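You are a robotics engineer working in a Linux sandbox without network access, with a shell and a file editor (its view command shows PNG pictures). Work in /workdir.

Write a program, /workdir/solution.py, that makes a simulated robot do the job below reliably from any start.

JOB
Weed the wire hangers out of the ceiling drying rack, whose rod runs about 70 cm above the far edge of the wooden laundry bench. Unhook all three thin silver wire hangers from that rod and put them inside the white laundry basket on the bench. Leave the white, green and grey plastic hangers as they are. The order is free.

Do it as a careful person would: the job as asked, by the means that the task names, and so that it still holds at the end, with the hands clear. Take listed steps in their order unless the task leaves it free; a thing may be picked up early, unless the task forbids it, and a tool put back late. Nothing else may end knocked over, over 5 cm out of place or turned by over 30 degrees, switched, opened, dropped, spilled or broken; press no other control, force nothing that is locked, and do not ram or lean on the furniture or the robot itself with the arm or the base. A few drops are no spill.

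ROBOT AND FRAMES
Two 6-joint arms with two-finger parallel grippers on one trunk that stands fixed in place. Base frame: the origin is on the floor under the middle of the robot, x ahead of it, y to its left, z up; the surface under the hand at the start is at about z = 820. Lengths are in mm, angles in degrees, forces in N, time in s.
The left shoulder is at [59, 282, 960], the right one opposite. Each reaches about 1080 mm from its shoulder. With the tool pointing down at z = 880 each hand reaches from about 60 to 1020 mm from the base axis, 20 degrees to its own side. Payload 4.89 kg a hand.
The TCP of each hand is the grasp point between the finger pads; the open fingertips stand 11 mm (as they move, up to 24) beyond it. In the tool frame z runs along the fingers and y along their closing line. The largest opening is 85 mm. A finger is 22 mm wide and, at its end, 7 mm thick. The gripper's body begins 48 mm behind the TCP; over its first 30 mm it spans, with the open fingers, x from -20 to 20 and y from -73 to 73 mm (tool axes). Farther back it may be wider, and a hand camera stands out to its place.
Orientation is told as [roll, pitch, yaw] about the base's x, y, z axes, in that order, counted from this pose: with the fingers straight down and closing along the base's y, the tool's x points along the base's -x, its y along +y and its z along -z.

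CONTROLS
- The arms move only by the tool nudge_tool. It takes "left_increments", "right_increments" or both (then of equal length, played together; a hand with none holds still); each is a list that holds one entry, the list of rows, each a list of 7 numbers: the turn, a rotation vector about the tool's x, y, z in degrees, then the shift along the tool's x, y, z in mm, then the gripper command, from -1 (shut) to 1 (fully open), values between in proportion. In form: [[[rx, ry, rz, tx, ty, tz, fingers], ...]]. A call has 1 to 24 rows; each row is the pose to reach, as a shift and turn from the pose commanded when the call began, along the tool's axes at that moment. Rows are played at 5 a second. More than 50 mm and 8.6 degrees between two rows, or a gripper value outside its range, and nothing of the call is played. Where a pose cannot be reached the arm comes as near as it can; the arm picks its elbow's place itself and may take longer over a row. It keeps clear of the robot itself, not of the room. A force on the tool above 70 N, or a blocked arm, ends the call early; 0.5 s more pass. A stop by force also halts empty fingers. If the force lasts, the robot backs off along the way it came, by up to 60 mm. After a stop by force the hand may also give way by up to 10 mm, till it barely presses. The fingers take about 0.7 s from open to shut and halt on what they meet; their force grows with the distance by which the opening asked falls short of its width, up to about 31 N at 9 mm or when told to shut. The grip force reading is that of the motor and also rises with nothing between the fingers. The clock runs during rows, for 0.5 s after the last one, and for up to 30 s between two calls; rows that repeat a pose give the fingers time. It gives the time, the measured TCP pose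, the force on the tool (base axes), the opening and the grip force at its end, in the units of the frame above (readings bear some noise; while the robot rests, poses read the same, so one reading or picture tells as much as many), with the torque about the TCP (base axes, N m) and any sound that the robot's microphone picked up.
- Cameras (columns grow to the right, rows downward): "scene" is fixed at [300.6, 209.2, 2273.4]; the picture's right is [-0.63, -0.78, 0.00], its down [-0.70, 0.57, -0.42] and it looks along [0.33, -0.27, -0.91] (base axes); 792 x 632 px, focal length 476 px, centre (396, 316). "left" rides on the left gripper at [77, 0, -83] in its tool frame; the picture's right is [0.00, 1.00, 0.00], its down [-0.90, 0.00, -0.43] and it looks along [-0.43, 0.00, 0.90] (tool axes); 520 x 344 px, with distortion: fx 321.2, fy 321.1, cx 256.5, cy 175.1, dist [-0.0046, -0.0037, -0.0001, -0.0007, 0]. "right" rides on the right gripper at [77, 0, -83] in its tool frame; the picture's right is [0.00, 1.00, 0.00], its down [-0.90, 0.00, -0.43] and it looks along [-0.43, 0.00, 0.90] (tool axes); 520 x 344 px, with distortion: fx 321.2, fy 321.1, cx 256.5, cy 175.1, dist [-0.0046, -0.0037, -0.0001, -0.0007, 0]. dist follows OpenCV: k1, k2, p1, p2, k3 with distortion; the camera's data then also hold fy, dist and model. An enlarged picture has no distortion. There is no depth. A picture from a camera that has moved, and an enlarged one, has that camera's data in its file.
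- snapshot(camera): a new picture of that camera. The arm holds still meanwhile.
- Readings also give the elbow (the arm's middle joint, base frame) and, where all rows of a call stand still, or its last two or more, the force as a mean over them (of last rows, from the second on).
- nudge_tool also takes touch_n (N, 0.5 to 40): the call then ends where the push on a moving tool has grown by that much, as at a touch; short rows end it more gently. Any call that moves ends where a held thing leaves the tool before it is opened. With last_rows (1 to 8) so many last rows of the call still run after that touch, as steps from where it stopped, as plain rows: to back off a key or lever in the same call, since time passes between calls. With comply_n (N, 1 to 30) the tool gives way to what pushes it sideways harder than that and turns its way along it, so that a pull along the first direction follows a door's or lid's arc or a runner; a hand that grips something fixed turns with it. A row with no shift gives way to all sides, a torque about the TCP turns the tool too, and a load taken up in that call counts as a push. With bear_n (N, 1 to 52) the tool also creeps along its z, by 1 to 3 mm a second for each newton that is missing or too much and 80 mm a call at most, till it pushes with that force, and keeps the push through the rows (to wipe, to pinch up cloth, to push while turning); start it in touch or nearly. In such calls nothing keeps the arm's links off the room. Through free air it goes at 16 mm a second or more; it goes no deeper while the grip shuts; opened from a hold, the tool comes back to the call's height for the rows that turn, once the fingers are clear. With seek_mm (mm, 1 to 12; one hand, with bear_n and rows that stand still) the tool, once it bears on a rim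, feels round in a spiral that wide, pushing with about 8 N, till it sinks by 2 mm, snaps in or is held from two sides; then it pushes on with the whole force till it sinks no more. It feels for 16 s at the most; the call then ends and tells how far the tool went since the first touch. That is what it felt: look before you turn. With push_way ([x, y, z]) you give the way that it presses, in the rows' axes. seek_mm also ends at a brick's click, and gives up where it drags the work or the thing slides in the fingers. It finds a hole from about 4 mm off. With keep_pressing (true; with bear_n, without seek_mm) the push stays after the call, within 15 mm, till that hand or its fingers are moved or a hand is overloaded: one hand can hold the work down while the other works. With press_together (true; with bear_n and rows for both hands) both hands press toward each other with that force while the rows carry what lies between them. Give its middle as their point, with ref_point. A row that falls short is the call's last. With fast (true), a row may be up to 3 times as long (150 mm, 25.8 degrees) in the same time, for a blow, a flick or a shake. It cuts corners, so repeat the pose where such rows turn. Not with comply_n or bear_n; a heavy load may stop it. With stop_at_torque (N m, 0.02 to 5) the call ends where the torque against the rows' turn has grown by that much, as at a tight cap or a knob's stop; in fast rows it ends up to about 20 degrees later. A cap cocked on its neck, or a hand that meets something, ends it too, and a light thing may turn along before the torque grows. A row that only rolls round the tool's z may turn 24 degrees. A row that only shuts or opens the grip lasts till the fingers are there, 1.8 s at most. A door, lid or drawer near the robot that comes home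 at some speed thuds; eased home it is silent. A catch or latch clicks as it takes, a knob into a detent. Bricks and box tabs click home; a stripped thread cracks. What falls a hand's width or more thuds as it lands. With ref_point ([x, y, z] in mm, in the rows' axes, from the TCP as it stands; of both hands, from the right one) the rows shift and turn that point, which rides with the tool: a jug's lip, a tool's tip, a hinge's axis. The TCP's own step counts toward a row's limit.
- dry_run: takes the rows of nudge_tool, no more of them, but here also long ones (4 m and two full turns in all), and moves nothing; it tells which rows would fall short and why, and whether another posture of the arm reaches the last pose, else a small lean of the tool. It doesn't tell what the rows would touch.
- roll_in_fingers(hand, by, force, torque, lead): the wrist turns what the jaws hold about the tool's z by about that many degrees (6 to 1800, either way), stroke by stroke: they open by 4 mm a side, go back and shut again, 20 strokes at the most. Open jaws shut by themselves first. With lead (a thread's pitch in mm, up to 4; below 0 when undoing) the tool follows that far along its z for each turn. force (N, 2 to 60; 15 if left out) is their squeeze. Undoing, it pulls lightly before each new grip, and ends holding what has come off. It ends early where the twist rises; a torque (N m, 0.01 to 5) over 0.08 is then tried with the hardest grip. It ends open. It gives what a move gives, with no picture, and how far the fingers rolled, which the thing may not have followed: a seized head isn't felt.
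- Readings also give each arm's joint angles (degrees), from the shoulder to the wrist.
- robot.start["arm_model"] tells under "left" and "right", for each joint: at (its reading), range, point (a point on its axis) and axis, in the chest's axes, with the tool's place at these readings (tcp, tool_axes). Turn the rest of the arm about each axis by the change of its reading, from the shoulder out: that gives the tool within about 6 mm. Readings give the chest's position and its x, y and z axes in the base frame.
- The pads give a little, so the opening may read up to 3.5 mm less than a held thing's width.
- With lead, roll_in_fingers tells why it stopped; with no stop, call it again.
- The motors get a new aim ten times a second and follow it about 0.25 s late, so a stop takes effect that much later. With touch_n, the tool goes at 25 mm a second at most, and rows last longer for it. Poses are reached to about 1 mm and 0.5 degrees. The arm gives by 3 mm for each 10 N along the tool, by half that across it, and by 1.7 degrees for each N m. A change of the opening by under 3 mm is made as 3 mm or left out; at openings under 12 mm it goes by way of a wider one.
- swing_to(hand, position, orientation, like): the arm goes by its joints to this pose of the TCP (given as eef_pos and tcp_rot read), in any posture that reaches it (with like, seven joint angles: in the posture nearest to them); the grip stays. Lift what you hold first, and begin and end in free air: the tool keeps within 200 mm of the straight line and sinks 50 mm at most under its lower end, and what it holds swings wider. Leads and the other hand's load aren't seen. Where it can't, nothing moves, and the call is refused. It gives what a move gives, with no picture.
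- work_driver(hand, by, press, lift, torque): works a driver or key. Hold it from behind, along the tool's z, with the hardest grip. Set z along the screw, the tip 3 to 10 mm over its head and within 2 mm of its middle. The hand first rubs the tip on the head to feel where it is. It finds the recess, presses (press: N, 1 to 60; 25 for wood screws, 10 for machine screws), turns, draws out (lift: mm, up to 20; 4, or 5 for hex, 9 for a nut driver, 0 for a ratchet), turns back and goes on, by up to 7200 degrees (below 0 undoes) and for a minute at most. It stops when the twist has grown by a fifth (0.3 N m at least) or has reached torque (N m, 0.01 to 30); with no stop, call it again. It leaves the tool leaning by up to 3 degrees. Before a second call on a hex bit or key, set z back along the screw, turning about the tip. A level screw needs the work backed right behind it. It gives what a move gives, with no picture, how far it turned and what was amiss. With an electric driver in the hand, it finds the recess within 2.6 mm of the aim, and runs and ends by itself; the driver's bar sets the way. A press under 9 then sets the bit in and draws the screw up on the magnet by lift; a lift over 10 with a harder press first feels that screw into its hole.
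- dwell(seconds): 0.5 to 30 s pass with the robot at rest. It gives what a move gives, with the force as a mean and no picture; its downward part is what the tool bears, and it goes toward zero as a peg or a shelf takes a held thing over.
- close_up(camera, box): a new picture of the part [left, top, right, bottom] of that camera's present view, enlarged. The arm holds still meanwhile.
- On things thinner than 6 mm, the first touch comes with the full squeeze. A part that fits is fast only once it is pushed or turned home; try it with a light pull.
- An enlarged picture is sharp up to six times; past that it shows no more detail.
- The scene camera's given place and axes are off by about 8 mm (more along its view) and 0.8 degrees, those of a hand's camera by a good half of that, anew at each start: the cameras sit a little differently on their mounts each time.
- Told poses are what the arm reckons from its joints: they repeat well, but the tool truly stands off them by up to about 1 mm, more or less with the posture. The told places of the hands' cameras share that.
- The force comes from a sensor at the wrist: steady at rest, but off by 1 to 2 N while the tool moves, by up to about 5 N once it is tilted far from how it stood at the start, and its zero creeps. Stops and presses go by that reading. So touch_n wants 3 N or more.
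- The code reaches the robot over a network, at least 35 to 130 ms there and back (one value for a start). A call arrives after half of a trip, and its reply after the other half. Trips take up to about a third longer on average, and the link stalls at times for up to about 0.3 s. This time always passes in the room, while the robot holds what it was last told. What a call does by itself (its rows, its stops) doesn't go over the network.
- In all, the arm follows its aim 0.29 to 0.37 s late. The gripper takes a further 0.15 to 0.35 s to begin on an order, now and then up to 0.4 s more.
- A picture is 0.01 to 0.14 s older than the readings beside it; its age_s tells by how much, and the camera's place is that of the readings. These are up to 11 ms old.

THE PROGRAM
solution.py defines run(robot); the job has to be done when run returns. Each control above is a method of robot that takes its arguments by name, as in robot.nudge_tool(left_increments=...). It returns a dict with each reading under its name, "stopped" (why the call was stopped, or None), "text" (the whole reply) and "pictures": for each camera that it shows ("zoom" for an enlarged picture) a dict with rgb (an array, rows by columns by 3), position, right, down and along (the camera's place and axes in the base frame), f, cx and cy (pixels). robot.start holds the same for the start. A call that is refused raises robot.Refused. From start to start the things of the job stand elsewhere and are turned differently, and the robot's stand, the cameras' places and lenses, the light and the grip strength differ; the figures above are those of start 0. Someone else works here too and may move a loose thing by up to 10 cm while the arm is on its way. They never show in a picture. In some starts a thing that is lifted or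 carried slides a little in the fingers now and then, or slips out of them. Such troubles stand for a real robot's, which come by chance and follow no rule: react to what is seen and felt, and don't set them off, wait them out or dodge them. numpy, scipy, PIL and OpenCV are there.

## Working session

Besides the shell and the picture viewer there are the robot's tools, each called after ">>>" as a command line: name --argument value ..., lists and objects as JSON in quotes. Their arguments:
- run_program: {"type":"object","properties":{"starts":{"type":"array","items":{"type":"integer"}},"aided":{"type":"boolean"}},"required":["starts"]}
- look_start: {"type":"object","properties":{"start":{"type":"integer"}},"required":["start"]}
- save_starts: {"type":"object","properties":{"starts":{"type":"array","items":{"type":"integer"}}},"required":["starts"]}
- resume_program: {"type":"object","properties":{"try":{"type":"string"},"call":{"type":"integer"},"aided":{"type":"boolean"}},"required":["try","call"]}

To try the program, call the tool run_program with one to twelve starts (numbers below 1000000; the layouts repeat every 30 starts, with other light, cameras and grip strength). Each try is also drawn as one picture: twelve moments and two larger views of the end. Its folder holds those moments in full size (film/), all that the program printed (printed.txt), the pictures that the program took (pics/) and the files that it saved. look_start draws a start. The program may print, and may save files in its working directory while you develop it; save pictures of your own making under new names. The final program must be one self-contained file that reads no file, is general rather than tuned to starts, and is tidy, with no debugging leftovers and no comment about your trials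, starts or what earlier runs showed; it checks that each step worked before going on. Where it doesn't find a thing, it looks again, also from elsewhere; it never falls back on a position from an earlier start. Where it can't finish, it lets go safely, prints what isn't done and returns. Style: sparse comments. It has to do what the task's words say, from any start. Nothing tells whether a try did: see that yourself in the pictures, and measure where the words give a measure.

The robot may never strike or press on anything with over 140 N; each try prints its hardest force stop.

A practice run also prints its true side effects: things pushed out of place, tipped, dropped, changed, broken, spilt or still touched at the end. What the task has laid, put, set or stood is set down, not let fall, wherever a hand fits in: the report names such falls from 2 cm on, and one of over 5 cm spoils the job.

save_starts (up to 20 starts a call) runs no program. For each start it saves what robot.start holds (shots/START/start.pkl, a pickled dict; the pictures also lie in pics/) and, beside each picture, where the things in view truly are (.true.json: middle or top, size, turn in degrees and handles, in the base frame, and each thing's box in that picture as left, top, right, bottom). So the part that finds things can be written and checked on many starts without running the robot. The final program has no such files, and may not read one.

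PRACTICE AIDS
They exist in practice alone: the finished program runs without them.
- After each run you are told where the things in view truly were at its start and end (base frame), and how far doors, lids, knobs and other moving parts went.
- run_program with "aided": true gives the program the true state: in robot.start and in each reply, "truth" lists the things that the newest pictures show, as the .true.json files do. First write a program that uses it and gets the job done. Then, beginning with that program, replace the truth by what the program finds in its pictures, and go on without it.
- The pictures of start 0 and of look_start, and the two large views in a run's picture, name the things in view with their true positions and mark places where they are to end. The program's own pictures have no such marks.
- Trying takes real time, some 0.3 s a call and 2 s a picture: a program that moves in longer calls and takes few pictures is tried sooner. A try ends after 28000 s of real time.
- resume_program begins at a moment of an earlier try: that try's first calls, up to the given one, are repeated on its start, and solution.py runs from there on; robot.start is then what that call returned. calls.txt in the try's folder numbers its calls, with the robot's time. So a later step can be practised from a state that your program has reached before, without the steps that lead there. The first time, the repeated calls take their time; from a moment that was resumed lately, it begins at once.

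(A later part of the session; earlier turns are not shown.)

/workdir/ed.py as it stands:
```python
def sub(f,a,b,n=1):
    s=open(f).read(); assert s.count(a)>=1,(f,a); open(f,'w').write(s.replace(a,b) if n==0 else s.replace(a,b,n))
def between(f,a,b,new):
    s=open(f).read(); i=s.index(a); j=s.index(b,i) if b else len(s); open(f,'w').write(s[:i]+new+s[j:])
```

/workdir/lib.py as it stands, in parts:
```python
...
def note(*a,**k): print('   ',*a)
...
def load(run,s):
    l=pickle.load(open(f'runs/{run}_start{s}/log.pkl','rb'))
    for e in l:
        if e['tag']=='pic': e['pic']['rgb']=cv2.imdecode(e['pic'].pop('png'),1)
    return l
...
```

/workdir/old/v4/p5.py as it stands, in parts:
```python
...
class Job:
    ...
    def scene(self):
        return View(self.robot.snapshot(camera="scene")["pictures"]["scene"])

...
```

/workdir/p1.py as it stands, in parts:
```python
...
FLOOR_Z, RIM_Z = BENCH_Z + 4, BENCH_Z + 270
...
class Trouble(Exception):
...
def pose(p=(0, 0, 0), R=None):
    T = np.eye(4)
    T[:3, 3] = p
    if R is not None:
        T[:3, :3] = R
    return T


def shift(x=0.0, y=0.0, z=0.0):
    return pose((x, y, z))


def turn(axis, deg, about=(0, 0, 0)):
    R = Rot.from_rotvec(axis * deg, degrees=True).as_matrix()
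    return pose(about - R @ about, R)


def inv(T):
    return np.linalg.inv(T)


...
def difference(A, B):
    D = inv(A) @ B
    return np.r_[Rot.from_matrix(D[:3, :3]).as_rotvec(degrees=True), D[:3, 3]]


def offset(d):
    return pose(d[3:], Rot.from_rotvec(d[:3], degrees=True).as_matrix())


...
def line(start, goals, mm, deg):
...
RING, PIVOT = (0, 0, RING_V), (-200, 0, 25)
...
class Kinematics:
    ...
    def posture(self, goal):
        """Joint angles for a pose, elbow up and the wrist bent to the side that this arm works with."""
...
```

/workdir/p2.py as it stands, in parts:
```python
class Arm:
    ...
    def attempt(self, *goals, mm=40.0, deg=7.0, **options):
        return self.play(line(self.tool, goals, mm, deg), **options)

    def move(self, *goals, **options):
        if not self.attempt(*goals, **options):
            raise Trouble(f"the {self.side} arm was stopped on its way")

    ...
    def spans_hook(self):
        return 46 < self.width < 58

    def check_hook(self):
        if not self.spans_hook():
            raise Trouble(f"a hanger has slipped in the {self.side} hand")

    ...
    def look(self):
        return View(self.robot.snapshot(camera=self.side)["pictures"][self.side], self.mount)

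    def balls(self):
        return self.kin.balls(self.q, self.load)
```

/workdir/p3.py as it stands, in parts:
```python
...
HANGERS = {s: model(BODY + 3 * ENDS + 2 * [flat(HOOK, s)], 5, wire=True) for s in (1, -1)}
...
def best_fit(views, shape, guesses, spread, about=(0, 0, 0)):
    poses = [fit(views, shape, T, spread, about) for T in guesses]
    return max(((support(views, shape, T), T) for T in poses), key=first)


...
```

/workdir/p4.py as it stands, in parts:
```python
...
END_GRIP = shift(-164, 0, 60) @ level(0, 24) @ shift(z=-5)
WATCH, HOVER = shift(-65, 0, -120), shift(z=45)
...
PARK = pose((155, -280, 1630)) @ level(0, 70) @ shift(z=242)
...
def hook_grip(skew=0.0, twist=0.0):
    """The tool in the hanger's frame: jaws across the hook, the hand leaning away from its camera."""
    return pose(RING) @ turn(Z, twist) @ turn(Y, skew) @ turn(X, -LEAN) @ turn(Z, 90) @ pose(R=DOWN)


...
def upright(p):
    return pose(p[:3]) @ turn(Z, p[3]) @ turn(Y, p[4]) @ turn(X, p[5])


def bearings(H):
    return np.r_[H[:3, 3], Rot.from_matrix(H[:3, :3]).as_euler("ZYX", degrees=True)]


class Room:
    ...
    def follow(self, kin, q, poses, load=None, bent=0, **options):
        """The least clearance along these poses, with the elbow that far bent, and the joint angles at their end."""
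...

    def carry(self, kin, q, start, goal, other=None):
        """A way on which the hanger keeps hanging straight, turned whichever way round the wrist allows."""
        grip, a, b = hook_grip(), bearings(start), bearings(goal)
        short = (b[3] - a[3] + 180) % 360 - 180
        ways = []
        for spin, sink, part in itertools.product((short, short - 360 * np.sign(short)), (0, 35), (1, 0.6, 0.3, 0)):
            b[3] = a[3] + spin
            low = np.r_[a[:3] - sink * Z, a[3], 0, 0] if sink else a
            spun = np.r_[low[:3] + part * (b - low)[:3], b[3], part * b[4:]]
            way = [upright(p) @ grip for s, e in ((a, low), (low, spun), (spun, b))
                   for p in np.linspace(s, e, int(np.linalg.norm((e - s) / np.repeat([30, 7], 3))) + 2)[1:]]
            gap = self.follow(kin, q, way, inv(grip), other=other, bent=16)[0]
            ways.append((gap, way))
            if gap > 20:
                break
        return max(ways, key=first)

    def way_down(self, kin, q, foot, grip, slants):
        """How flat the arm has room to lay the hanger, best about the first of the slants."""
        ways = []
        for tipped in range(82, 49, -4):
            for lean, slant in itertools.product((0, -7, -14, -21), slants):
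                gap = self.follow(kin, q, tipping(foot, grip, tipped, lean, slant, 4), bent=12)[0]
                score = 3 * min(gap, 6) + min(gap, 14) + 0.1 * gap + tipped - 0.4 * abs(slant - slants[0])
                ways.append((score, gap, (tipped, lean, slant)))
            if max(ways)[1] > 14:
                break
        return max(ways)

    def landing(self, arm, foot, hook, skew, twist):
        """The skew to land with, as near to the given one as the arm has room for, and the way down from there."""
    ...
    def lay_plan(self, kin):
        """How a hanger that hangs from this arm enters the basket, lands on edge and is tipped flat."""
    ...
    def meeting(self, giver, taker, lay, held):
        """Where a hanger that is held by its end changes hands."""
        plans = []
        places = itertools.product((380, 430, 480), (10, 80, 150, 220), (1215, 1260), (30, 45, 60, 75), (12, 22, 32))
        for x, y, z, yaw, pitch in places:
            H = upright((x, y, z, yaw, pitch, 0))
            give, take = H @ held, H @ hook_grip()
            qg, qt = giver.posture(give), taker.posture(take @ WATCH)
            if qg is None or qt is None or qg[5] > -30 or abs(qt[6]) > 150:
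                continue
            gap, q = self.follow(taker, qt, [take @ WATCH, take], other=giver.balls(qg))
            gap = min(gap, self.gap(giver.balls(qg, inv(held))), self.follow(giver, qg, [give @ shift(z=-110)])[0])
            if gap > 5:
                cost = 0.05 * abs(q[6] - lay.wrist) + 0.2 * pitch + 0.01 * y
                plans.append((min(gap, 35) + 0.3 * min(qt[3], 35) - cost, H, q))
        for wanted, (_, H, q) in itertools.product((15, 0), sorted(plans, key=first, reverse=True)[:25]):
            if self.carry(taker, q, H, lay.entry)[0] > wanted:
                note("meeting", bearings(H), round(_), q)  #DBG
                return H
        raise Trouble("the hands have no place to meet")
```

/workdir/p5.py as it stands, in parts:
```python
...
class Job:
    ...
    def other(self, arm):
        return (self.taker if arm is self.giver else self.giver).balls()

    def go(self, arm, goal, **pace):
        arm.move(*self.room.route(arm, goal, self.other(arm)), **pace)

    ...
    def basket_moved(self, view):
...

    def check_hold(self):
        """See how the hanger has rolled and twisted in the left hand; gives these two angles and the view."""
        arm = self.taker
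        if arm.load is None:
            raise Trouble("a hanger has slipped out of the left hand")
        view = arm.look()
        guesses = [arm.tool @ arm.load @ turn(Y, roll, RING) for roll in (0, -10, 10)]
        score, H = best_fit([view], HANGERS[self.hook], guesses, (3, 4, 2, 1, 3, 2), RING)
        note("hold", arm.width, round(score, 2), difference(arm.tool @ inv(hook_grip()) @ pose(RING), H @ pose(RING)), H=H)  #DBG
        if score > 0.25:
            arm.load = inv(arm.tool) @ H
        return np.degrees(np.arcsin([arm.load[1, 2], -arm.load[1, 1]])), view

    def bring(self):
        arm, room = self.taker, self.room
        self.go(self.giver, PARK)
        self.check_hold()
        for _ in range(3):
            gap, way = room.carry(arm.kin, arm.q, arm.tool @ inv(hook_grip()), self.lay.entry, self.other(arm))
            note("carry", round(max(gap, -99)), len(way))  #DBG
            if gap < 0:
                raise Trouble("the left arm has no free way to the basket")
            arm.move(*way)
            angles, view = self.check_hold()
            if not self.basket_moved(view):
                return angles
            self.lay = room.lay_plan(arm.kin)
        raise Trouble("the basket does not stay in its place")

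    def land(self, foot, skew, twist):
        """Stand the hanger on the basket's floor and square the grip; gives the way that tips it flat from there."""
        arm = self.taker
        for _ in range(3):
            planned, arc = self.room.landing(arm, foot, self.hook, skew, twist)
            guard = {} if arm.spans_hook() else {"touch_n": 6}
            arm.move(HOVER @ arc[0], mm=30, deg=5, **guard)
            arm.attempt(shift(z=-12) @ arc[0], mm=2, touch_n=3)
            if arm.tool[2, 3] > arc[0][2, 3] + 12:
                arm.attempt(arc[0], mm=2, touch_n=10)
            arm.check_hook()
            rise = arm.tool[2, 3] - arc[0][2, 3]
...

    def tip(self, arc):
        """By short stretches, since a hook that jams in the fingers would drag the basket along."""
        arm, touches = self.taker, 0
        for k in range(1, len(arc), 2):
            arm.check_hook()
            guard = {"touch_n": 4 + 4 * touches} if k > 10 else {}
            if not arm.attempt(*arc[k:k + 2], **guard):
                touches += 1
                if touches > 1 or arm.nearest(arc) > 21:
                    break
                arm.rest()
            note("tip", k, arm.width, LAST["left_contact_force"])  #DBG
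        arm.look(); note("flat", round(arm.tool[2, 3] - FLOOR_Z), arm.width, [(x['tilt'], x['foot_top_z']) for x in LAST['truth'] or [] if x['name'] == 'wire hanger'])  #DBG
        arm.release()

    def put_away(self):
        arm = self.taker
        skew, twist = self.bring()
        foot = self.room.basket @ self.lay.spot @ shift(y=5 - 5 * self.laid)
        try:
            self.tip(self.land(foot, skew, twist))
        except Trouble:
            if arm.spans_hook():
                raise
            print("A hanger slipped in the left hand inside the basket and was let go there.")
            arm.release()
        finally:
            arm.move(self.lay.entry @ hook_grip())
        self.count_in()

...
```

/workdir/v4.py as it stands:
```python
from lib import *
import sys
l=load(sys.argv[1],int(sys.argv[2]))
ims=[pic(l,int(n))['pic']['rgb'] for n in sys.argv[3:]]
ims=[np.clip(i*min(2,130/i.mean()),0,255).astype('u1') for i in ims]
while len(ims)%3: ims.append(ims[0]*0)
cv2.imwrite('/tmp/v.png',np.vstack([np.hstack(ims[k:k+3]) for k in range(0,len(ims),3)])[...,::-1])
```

```bash
cd /workdir && python - <<'EOF'
from ed import *
between('p4.py','    def carry(','    def way_down(','''    def carry(self, kin, q, start, goal, other=None, bends=(18, 10)):
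        """A way on which the hanger keeps hanging straight, turned whichever way round the wrist allows."""
        grip, a, b = hook_grip(), bearings(start), bearings(goal)
        short = (b[3] - a[3] + 180) % 360 - 180
        spins, detours = (short, short - 360 * np.sign(short)), (None, (0, 0, -35), (-25, 40, -50))
        ways = []
        for bent, spin, detour, part in itertools.product(bends, spins, detours, (1, 0.6, 0.3, 0)):
            b[3] = a[3] + spin
            low = np.r_[a[:3] + detour, a[3], 0, 0] if detour else a
            spun = np.r_[low[:3] + part * (b - low)[:3], b[3], part * b[4:]]
            way = [upright(p) @ grip for s, e in ((a, low), (low, spun), (spun, b))
                   for p in np.linspace(s, e, int(np.linalg.norm((e - s) / np.repeat([30, 7], 3))) + 2)[1:]]
            gap = self.follow(kin, q, way, inv(grip), other=other, bent=bent)[0]
            ways.append((min(gap, bent), way))
            if gap > 18:
                break
        return max(ways, key=first)

''')
sub('p4.py','self.carry(taker, q, H, lay.entry)[0]','self.carry(taker, q, H, lay.entry, bends=[18])[0]')
between('p5.py','    def check_hold(','    def tip(','''    def check_hold(self):
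        """See how the hanger has rolled (skew) and twisted in the left hand."""
        arm = self.taker
        if arm.load is None:
            raise Trouble("the left hand is empty")
        view = arm.look()
        guesses = [arm.tool @ arm.load @ turn(Y, roll, RING) for roll in (0, -10, 10)]
        score, H = best_fit([view], HANGERS[self.hook], guesses, (3, 4, 2, 1, 3, 2), RING)
        note("hold", arm.width, round(score, 2), difference(arm.tool @ inv(hook_grip()) @ pose(RING), H @ pose(RING)), H=H)  #DBG
        if score > 0.25:
            arm.load = inv(arm.tool) @ H
        skew, twist = np.degrees(np.arcsin([arm.load[1, 2], -arm.load[1, 1]]))
        return SimpleNamespace(skew=skew, twist=twist, sure=score > 0.32, view=view)

    def bring(self):
        arm, room = self.taker, self.room
        self.go(self.giver, PARK)
        self.check_hold()
        for _ in range(3):
            gap, way = room.carry(arm.kin, arm.q, arm.tool @ inv(hook_grip()), self.lay.entry, self.other(arm))
            note("carry", round(max(gap, -99)), len(way))  #DBG
            if gap < 0:
                raise Trouble("the left arm has no free way to the basket")
            arm.move(*way)
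            hold = self.check_hold()
            if not self.basket_moved(hold.view):
                return hold
            self.lay = room.lay_plan(arm.kin)
        raise Trouble("the basket does not stay in its place")

    def land(self, foot, hold):
        """Stand the hanger on the basket's floor and square the grip; gives the way that tips it flat from there."""
        arm = self.taker
        for _ in range(3):
            planned, arc = self.room.landing(arm, foot, self.hook, hold.skew, hold.twist)
            guard = {} if arm.spans_hook() else {"touch_n": 6}
            arm.move(HOVER @ arc[0], mm=30, deg=5, **guard)
            arm.attempt(shift(z=-12) @ arc[0], mm=2, touch_n=3)
            if arm.tool[2, 3] > arc[0][2, 3] + 12:
                arm.attempt(arc[0], mm=2, touch_n=10)
            arm.check_hook()
            rise = arm.tool[2, 3] - arc[0][2, 3]
            note("down", round(planned), "rise", round(rise))  #DBG
            hold = self.check_hold()
            if not hold.sure:
                print("A hanger swung aside as it landed in the basket and was let go there.")
                return []
            if abs(hold.skew - planned) < 3.5:
                break
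        if abs(hold.twist) < 7 and not -2 < hold.skew * self.hook < 7:  # squaring adds to a twist
            planned = 4 * self.hook
        foot = pose(foot[:3, 3]) @ turn(Z, bearings(arm.tool @ arm.load)[3])
        arc = self.room.landing(arm, foot, self.hook, planned, hold.twist)[1]
        arm.attempt(shift(z=rise) @ arc[0], deg=1.5)
        return [shift(z=rise * (1 - 0.6 * k / 24)) @ T for k, T in enumerate(arc)]

''')
sub('p5.py','skew, twist = self.bring()','hold = self.bring()')
sub('p5.py','self.land(foot, skew, twist)','self.land(foot, hold)')
EOF
grep -v " tip \|neck" runs/058_start15/log.txt | cut -c1-150 | sed -n 56,76p
cat > v7.py <<'EOF'
from lib import *
import lib,sys,json,glob
lib.note=lambda *a,**k:None
rng=np.random.default_rng(int(sys.argv[1]))
N=int(sys.argv[2])
for s in map(int,sys.argv[3:]):
    st=pickle.load(open(f'shots/{s}/start.pkl','rb'))
    tr=json.load(open(glob.glob(f'shots/{s}/pics/*scene.true.json')[0]))
    tr=tr if isinstance(tr,list) else list(tr.values())[0]
    b=[x for x in tr if 'laundry' in x['name']][0]; B=shift(*b['centre'][:2])@turn(Z,b['yaw'])
    L=Kinematics(st,'left');R=Kinematics(st,'right'); park=R.balls(R.posture(PARK)); out=[]
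    for n in range(N):
        room=Room(); room.rod=np.array([939,1501.])+rng.normal(0,2,2)
        nb=lambda: B@shift(*rng.normal(0,3,2))@turn(Z,rng.normal(0,.5))
        room.basket=nb()
        try:
            lay=room.lay_plan(L); M=room.meeting(R,L,lay,END_GRIP)
        except Trouble as t: out.append(str(t)); continue
        for k in range(3):
            H=M@turn(Y,abs(rng.normal(0,3)),PIVOT)@offset(rng.normal(0,(.7,.3,.5,3,3,3)))
            q=L.posture(H@hook_grip())
            if q is None: out.append('noq'); continue
            gap,way=room.carry(L,q,H,lay.entry,park)
            if gap<0: out.append('CARRY'); continue
            q=room.follow(L,q,way)[1]; b0=room.basket; room.basket=nb(); hook=rng.choice([-1,1])
            arm=SimpleNamespace(kin=L,q=q,tool=way[-1])
            try:
                pl,arc=room.landing(arm,room.basket@lay.spot@shift(y=5-5*k),hook,hook*rng.uniform(-10,3),rng.normal(0,2))
                q0=room.follow(L,q,line(way[-1],[HOVER@arc[0]],40,7))[1]
                out.append(f'{gap:.0f}/{q[3]:.0f}/{q0[3]:.0f}/{arc[-1][2,3]-FLOOR_Z:.0f}')
            except Trouble as t: out.append('LAND')
            room.basket=b0
    print(s,' '.join(out),flush=True)
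EOF
(python v7.py 0 8 1 0 > /tmp/a.txt & python v7.py 1 3 7 5 9 15 19 24 > /tmp/b.txt; wait); cat /tmp/a.txt /tmp/b.txt
```

```text
129  298.1 route gap right -0.6435184827873899 -10.037591966029822
134  305.2 meet 0.56 98 [ 0.3  0.9 -0.1 -3.4  1.4 -1.4] err [ 2.3 -0.2  2.4] 0.1 12 [1145.0, 1450.0]
138  309.9 near err [ 2.5 -0.5  1.5] 0.2 12 [1145.0, 1450.0]
144  321.2 hold 53.2 0.51 [-0.2  1.2  0.4  0.7 -0.7  1. ] err [ 0.7 -0.2  0.1] -0.4 13 [1144.0, 1450.0]
144  321.2 carry 54 24
146  327.4 hold 53.2 0.64 [-0.3  2.3  0.5 -0.7 -0.3  1.9] err [4.8 0.5 0.3] 0.0 1 [1127.0, 1349.0]
146  327.4 basket check [18. 21.] err [75.6  5.7] 4.0
146  327.4 lay [1. 0.] [ 47.7  21.4   0.  -12.   82.   -7.    0.   35.2]
146  327.4 carry 62 5
148  331.6 hold 53.2 0.64 [ 0.2  2.4  0.6 -0.9 -0.3  0.4] err [ 4.7 -0.6  1.5] -0.7 12 [1114.0, 1418.0]
148  331.6 basket check [25. 21. 23. 20.] err [54.7  3.8] 3.9
148  331.6 lay [1. 0.] [ 47.7  21.    0.  -12.   82.   -7.    0.   33.6]
148  331.6 carry 73 3
150  335.7 hold 53.2 0.62 [ 0.4  2.8  0.6 -0.4 -1.6  3.9] err [ 4.7  0.6 -2. ] -0.7 12 [1113.0, 1419.0]
150  335.7 basket check [27. 23. 25. 11.] err [28.3 -4. ] 3.9
150  335.7 lay [1. 0.] [ 47.7  21.2   0.  -12.   82.   -7.    0.   31.2]
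150  335.7 !! setback the basket does not stay in its place
154  342.0 hold 53.2 0.61 [ 0.4 -0.2  0.1 -0.9 -1.6  4.1] err [ 1.1  0.8 -2.1] -0.1 12 [1114.0, 1419.0]
154  342.0 carry 77 3
156  343.9 hold 53.2 0.61 [ 0.7  1.6  0.5 -0.3 -2.5  5.7] err [ 3.9  0.9 -3.2] -0.6 12 [1115.0, 1418.0]
156  343.9 basket check [31. 27. 17. 21.] err [16.6  0.8] -0.2Traceback (most recent call last):
  File "/workdir/v7.py", line 10, in <module>
    b=[x for x in tr if 'laundry' in x['name']][0]; B=shift(*b['centre'][:2])@turn(Z,b['yaw'])
                  ^^
TypeError: 'float' object is not iterable
Traceback (most recent call last):
  File "/workdir/v7.py", line 10, in <module>
    b=[x for x in tr if 'laundry' in x['name']][0]; B=shift(*b['centre'][:2])@turn(Z,b['yaw'])
                  ^^
TypeError: 'float' object is not iterable
```

```bash
cd /workdir && grep "basket check" runs/058_start15/log.txt | cut -c1-100; python -c "
import json,glob
t=json.load(open(glob.glob('shots/1/pics/*scene.true.json')[0])); print(t.keys())"; python v4.py 058 15 146 150 156 158 160 166
```

```text
 82  191.8 basket check [49. 45. 29.] err [-0.6 -0.5] 0.6
146  327.4 basket check [18. 21.] err [75.6  5.7] 4.0
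148  331.6 basket check [25. 21. 23. 20.] err [54.7  3.8] 3.9
150  335.7 basket check [27. 23. 25. 11.] err [28.3 -4. ] 3.9
156  343.9 basket check [31. 27. 17. 21.] err [16.6  0.8] -0.2
158  348.1 basket check [31. 28. 22. 23. 18. 11.] err [14.8 19.2] -0.2
160  352.8 basket check [35. 31. 25. 19. 12. 22.] err [16.9  0.9] -0.0
166  361.5 basket check [31. 28. 21. 19. 23. 13.] err [14.9 19.4] -0.2
168  365.7 basket check [35. 31. 25. 20. 16. 22.] err [16.5  1. ] -0.1
170  370.1 basket check [31. 28. 21. 19. 22. 11.] err [14.9 18.9] -0.2
176  378.5 basket check [35. 31. 24. 20. 16. 22.] err [16.5  1.4] -0.1
178  382.3 basket check [32. 28. 22. 18. 23. 15.] err [15.3 18.5] -0.3
180  386.3 basket check [34. 30. 24. 19. 16. 22.] err [16.4  1.4] -0.1
186  394.7 basket check [31. 28. 21. 18. 22. 12.] err [15.2 18.2] -0.1
188  398.8 basket check [35. 31. 24. 19. 17. 22.] err [16.6  1.6] -0.1
190  402.6 basket check [32. 28. 19. 17. 23. 11.] err [15.3 17.9] -0.1
196  410.9 basket check [35. 31. 26. 20. 17. 23.] err [16.7  1.2] -0.2
198  415.0 basket check [31. 27. 21. 17. 23. 13.] err [15.1 18.7] -0.2
200  418.9 basket check [35. 31. 25. 20. 12. 17.] err [16.7  0.4] -0.2
206  427.4 basket check [31. 27. 21. 22. 22. 13.] err [15.2 18.9] -0.2
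208  431.6 basket check [35. 31. 19. 17. 23. 12.] err [16.3  1.3] -0.0
210  435.6 basket check [32. 28. 22. 22. 13. 23.] err [15.1 18.6] -0.2
dict_keys(['time_s', 'things'])
```

View /tmp/v.png

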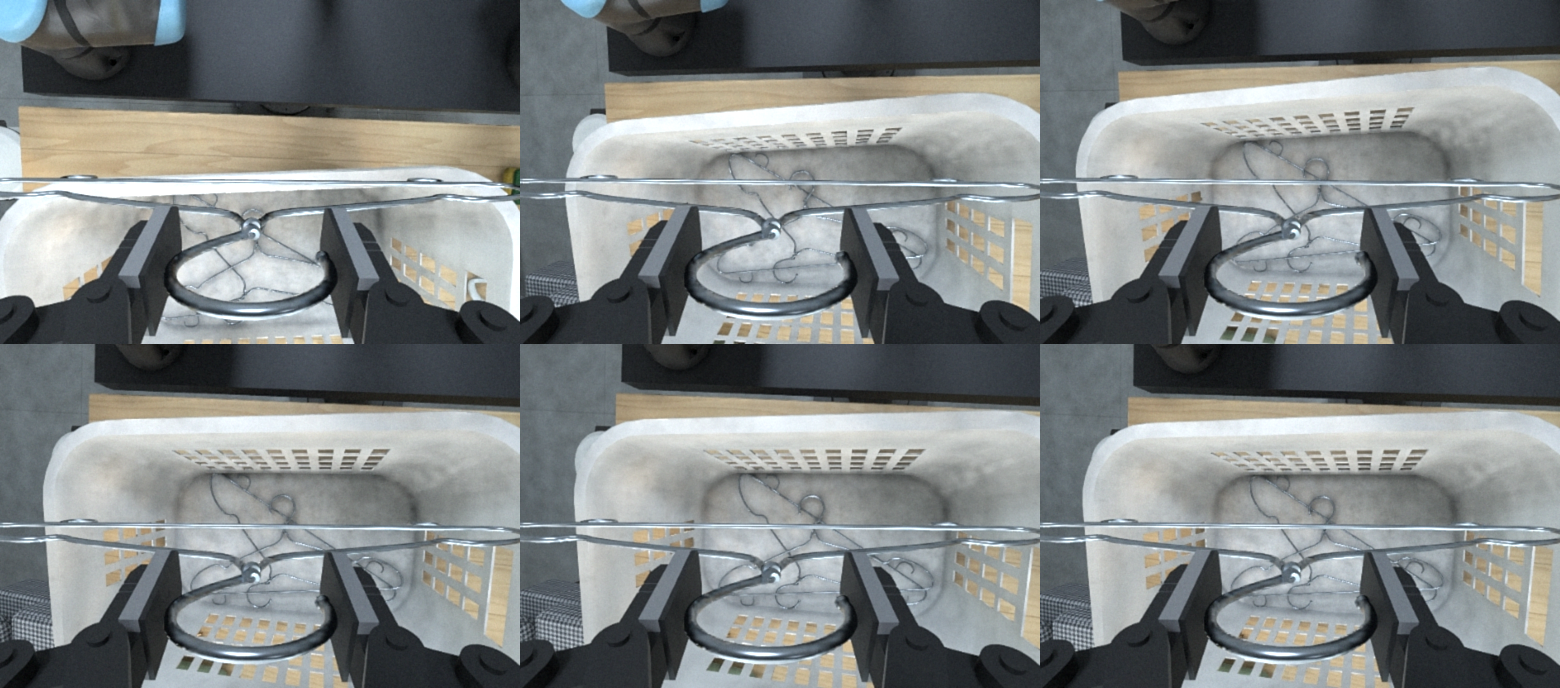

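```bash
cd /workdir && wc -l p?.py v7.py && cat p5.py
```

```text
  203 p1.py
   70 p2.py
  228 p3.py
  231 p4.py
  308 p5.py
   33 v7.py
 1073 total


# ---------------------------------------------------------------- the job

WANTED, SETBACKS = 3, 8
RACK_EYES = [[(500, -150, 1590), (480, -60, 1385), (480, -285, 1330)],
             [(480, -265, 1520), (490, -110, 1500), (490, -25, 1325)]]
BENCH_LOOKS = [(240, 230, 1420, 0), (450, 190, 1340, -30), (300, 290, 1400, 50)]
AJAR = 28.0


class Job:
    """The right hand unhooks each hanger by its end; the left takes it by the hook and lays it down."""

    def __init__(self, robot):
        self.robot = robot
        self.giver, self.taker = Arm(robot, "right"), Arm(robot, "left")
        self.room = Room()
        self.hook = self.lay = self.meeting = self.contents = None
        self.unhooked = self.laid = self.lost = 0

    def other(self, arm):
        return (self.taker if arm is self.giver else self.giver).balls()

    def go(self, arm, goal, **pace):
        arm.move(*self.room.route(arm, goal, self.other(arm)), **pace)

    def find_basket(self):
        arms = self.giver, self.taker
        near = [View(self.robot.start["pictures"][arm.side], arm.mount) for arm in arms]
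        for x, y, z, yaw in BENCH_LOOKS:
            for arm, side in zip(arms, (-1, 1)):
                arm.move(shift(x, side * y, z) @ turn(Z, side * yaw) @ pose(R=DOWN))
                near.append(arm.look())
            far = [View(self.robot.snapshot(camera="scene")["pictures"]["scene"])]
            fits = baskets_in(near, search_plane(near + far, RIM, RIM_Z, 180))
            scores = [support(near, RIM, T, 3) + 0.5 * best_fit(far, RIM, [T], (0, 0, 1, 12, 12, 0))[0] for T in fits]
            note("basket search", np.round(np.array(scores) * 100), B=fits[np.argmax(scores)])  #DBG
            if max(scores) > 0.35:
                self.room.basket = fits[np.argmax(scores)]
                return
        raise Trouble("the basket was not found")

    def basket_moved(self, view):
        before = self.room.basket
        guesses = [T for T in search_plane([view], RIM, RIM_Z, 180) if apart(before, T)[0] < 120]
        fits = baskets_in([view], [before] + guesses)
        scores = [support([view], RIM, T, 3) + 0.04 * (k == 0) for k, T in enumerate(fits)]
        note("basket check", np.round(np.array(scores) * 100), B=fits[np.argmax(scores)])  #DBG
        if max(scores) > 0.2:
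            self.room.basket = fits[np.argmax(scores)]
        mm, deg = apart(before, self.room.basket)
        return mm > 15 or deg > 4

    def survey(self):
        """The rightmost wire hanger on the rod."""
        arm, room, missing = self.giver, self.room, WANTED - self.unhooked
        views, found = [], []
        for eyes in RACK_EYES:
            for goal in (looking(eye, (900, -210, 1410)) for eye in eyes):
                q = arm.kin.posture(goal)
                if q is not None and room.gap(arm.kin.balls(q)) > 5:
                    self.go(arm, goal)
                    views.append(arm.look())
            if len(views) < 2:
                continue
            for rod in rod_places(views)[:4] if room.rod is None else [room.rod]:
                found = max(hangers_on(views, rod)[:missing], found, key=len)
                if len(found) == missing:
                    break
            if found:
                found.sort(key=lambda hanger: hanger.pose[1, 3])
                room.rod = np.mean([hanger.pose[[0, 2], 3] for hanger in found], axis=0) + (0, ROD_V)
            if len(found) == missing and found[0].sure:
                break
        if not found:
            raise Trouble("no wire hanger was found on the rod")
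        return found[0]

    def grasp(self, hanger, swivel):
        """Take the near end, after swivelling the hanger between the half-open fingers if need be."""
        arm = self.giver
        way = [around_end(hanger.pose, angle, swivel) for angle in np.linspace(0, swivel, abs(swivel) // 2 + 1)]
        hanger.pose = hanger.pose @ turn(Z, swivel)
        arm.opening = AJAR
        arm.move(way[0] @ shift(z=-50), mm=20)
        arm.move(*way, hanger.pose @ END_GRIP, mm=12)
        arm.fingers(0)
        arm.look(); note("grip", arm.width, H=hanger.pose)  #DBG
        if not 1.5 < arm.width < 6:
            raise Trouble("the right hand missed a hanger")

    def unhook(self, hanger):
        arm = self.giver
        way = line(arm.tool, unhooking(hanger.pose, hanger.hook), 5, 5)
        if not arm.play(way, touch_n=10):
            arm.move(*way[arm.nearest(way)::-1])
            raise Trouble("a hanger did not come off the rod")
        arm.load, self.hook = inv(END_GRIP), hanger.hook
        self.unhooked += 1
        arm.move(*self.room.retreat(arm, hanger.pose, self.other(arm)))

    def fetch(self):
        giver, taker, room = self.giver, self.taker, self.room
        giver.opening = taker.opening = OPEN
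        self.go(taker, STANDBY)
        hanger = self.survey()
        self.lay = room.lay_plan(taker.kin)
        self.meeting = room.meeting(giver.kin, taker.kin, self.lay, END_GRIP)
        swivel = room.swivel_plan(giver.kin, hanger.pose, hanger.hook)
        self.go(taker, self.meeting @ hook_grip() @ WATCH)
        self.go(giver, shift(-115) @ around_end(hanger.pose, 0, swivel))
        score, hanger.pose = best_fit([giver.look()], HANGERS[hanger.hook], [hanger.pose], (0.3, 0, 1, 0, 4, 1))
        note("pre", round(score, 2), H=hanger.pose)  #DBG
        if score < 0.3:
            raise Trouble("a hanger is no longer where it was seen")
        try:
            self.grasp(hanger, swivel)
            self.unhook(hanger)
        finally:
            if giver.load is None:
                giver.fingers(AJAR)
                giver.attempt(giver.tool @ shift(z=-85), shift(-70) @ giver.tool @ shift(z=-85), mm=15)

    def hand_over(self):
        giver, taker, room = self.giver, self.taker, self.room
        shape, grip = HANGERS[self.hook], hook_grip()
        taker.opening = OPEN
        self.go(giver, self.meeting @ inv(giver.load), mm=30, deg=6)
        views = []
        for aside in (-50, 0):
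            self.go(taker, self.meeting @ grip @ WATCH @ shift(aside))
            views.append(taker.look())
        guesses = [self.meeting @ turn(Y, sag, PIVOT) for sag in range(-6, 31, 6)]
        score, H = best_fit(views, shape, guesses, (1, 3, 1, 5, 3, 5), PIVOT)
        way = line(taker.tool, [H @ grip @ shift(z=-70), H @ grip], 40, 7)
        gap = room.follow(taker.kin, taker.q, way, other=giver.kin.balls(giver.q))[0]
        note("meet", round(score, 2), round(max(gap, -99)), difference(self.meeting, H), H=H)  #DBG
        if score < 0.25:
            self.meeting = shift(-15, 15) @ self.meeting
            raise Trouble("the hanger in the right hand was not seen")
        if gap < 5:
            giver.load = inv(giver.tool) @ H
            self.meeting = room.meeting(giver.kin, taker.kin, self.lay, inv(giver.load))
            self.go(taker, STANDBY)
            raise Trouble("a hanger has sagged in the right hand")
        for back in (70, 25):
            taker.move(H @ grip @ shift(z=-back), mm=25)
            views.append(taker.look())
            H = fit(views, shape, H, (1, 2, 1, 3, 2, 4), RING)
        note("near", H=H)  #DBG
        taker.move(H @ grip, mm=15)
        taker.fingers(0)
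        if not taker.spans_hook():
            taker.fingers(OPEN)
            taker.move(taker.tool @ shift(z=-70))
            raise Trouble("the left hand missed a hook")
        giver.fingers(AJAR)
        giver.load, taker.load = None, inv(grip)
        giver.move(giver.tool @ shift(z=-110))
        giver.opening = OPEN

    def check_hold(self):
        """See how the hanger has rolled (skew) and twisted in the left hand."""
        arm = self.taker
        if arm.load is None:
            raise Trouble("the left hand is empty")
        view = arm.look()
        guesses = [arm.tool @ arm.load @ turn(Y, roll, RING) for roll in (0, -10, 10)]
        score, H = best_fit([view], HANGERS[self.hook], guesses, (3, 4, 2, 1, 3, 2), RING)
        note("hold", arm.width, round(score, 2), difference(arm.tool @ inv(hook_grip()) @ pose(RING), H @ pose(RING)), H=H)  #DBG
        if score > 0.25:
            arm.load = inv(arm.tool) @ H
        skew, twist = np.degrees(np.arcsin([arm.load[1, 2], -arm.load[1, 1]]))
        return SimpleNamespace(skew=skew, twist=twist, sure=score > 0.32, view=view)

    def bring(self):
        arm, room = self.taker, self.room
        self.go(self.giver, PARK)
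        self.check_hold()
        for _ in range(3):
            gap, way = room.carry(arm.kin, arm.q, arm.tool @ inv(hook_grip()), self.lay.entry, self.other(arm))
            note("carry", round(max(gap, -99)), len(way))  #DBG
            if gap < 0:
                raise Trouble("the left arm has no free way to the basket")
            arm.move(*way)
            hold = self.check_hold()
            if not self.basket_moved(hold.view):
                return hold
            self.lay = room.lay_plan(arm.kin)
        raise Trouble("the basket does not stay in its place")

    def land(self, foot, hold):
        """Stand the hanger on the basket's floor and square the grip; gives the way that tips it flat from there."""
        arm = self.taker
        for _ in range(3):
            planned, arc = self.room.landing(arm, foot, self.hook, hold.skew, hold.twist)
            guard = {} if arm.spans_hook() else {"touch_n": 6}
            arm.move(HOVER @ arc[0], mm=30, deg=5, **guard)
            arm.attempt(shift(z=-12) @ arc[0], mm=2, touch_n=3)
            if arm.tool[2, 3] > arc[0][2, 3] + 12:
                arm.attempt(arc[0], mm=2, touch_n=10)
            arm.check_hook()
            rise = arm.tool[2, 3] - arc[0][2, 3]
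            note("down", round(planned), "rise", round(rise))  #DBG
            hold = self.check_hold()
            if not hold.sure:
                print("A hanger swung aside as it landed in the basket and was let go there.")
                return []
            if abs(hold.skew - planned) < 3.5:
                break
        if abs(hold.twist) < 7 and not -2 < hold.skew * self.hook < 7:  # squaring adds to a twist
            planned = 4 * self.hook
        foot = pose(foot[:3, 3]) @ turn(Z, bearings(arm.tool @ arm.load)[3])
        arc = self.room.landing(arm, foot, self.hook, planned, hold.twist)[1]
        arm.attempt(shift(z=rise) @ arc[0], deg=1.5)
        return [shift(z=rise * (1 - 0.6 * k / 24)) @ T for k, T in enumerate(arc)]

    def tip(self, arc):
        """By short stretches, since a hook that jams in the fingers would drag the basket along."""
        arm, touches = self.taker, 0
        for k in range(1, len(arc), 2):
            arm.check_hook()
            guard = {"touch_n": 4 + 4 * touches} if k > 10 else {}
            if not arm.attempt(*arc[k:k + 2], **guard):
                touches += 1
                if touches > 1 or arm.nearest(arc) > 21:
                    break
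                arm.rest()
            note("tip", k, arm.width, LAST["left_contact_force"])  #DBG
        arm.look(); note("flat", round(arm.tool[2, 3] - FLOOR_Z), arm.width, [(x['tilt'], x['foot_top_z']) for x in LAST['truth'] or [] if x['name'] == 'wire hanger'])  #DBG
        arm.release()

    def put_away(self):
        arm = self.taker
        hold = self.bring()
        foot = self.room.basket @ self.lay.spot @ shift(y=5 - 5 * self.laid)
        try:
            self.tip(self.land(foot, hold))
        except Trouble:
            if arm.spans_hook():
                raise
            print("A hanger slipped in the left hand inside the basket and was let go there.")
            arm.release()
        finally:
            arm.move(self.lay.entry @ hook_grip())
        self.count_in()

    def count_in(self, before=None):
        view = self.taker.look()
        seen = hanger_in(view, self.room.basket, before)
        if seen:
            self.laid, self.contents = self.laid + 1, view
        return seen

    def search(self):
        """Look in the basket for a hanger that is in neither hand."""
        self.giver.opening = self.taker.opening = OPEN
        self.go(self.giver, PARK)
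        for aside in (0, 50, -40):
            self.go(self.taker, self.lay.entry @ shift(y=aside) @ hook_grip())
            if self.count_in(self.contents):
                print("The missing hanger lies in the basket.")
                return
        print("The missing hanger was not found again.")
        self.lost += 1

    def let_go(self, arm):
        """Lower a held hanger till it touches or the arm has no more room, and open."""
        way, q, top = [], arm.q, arm.tool
        for T in line(top, [shift(z=BENCH_Z + 80 - top[2, 3]) @ top], 5, 5):
            gap, q = self.room.follow(arm.kin, q, [T], other=self.other(arm), rack=False)
            if gap < 5:
                break
            way.append(T)
        arm.play(way, touch_n=4)
        arm.release(touch_n=10)

    def next_step(self):
        if self.room.basket is None:
            return self.find_basket
        if self.taker.load is not None:
            return self.put_away
        if self.giver.load is not None:
            return self.hand_over
        if self.unhooked > self.laid + self.lost:
            return self.search
        return self.fetch if self.unhooked < WANTED else None


def run(robot):
    job, setbacks = Job(robot), 0
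    while setbacks < SETBACKS and (step := job.next_step()):
        try:
            step()
        except (Trouble, robot.Refused) as trouble:
            print(f"Setback: {trouble}.")
            note("!! setback", str(trouble))  #DBG
            setbacks += 1
            job.giver.rest()
            job.taker.rest()
    for arm in job.giver, job.taker:
        if arm.load is not None:
            job.let_go(arm)
    if job.laid < WANTED:
        print(f"Not done: of {WANTED} wire hangers, {job.unhooked} taken off the rod, {job.laid} seen in the basket.")
    else:
        print(f"Done: all {WANTED} wire hangers lie in the basket.")
```

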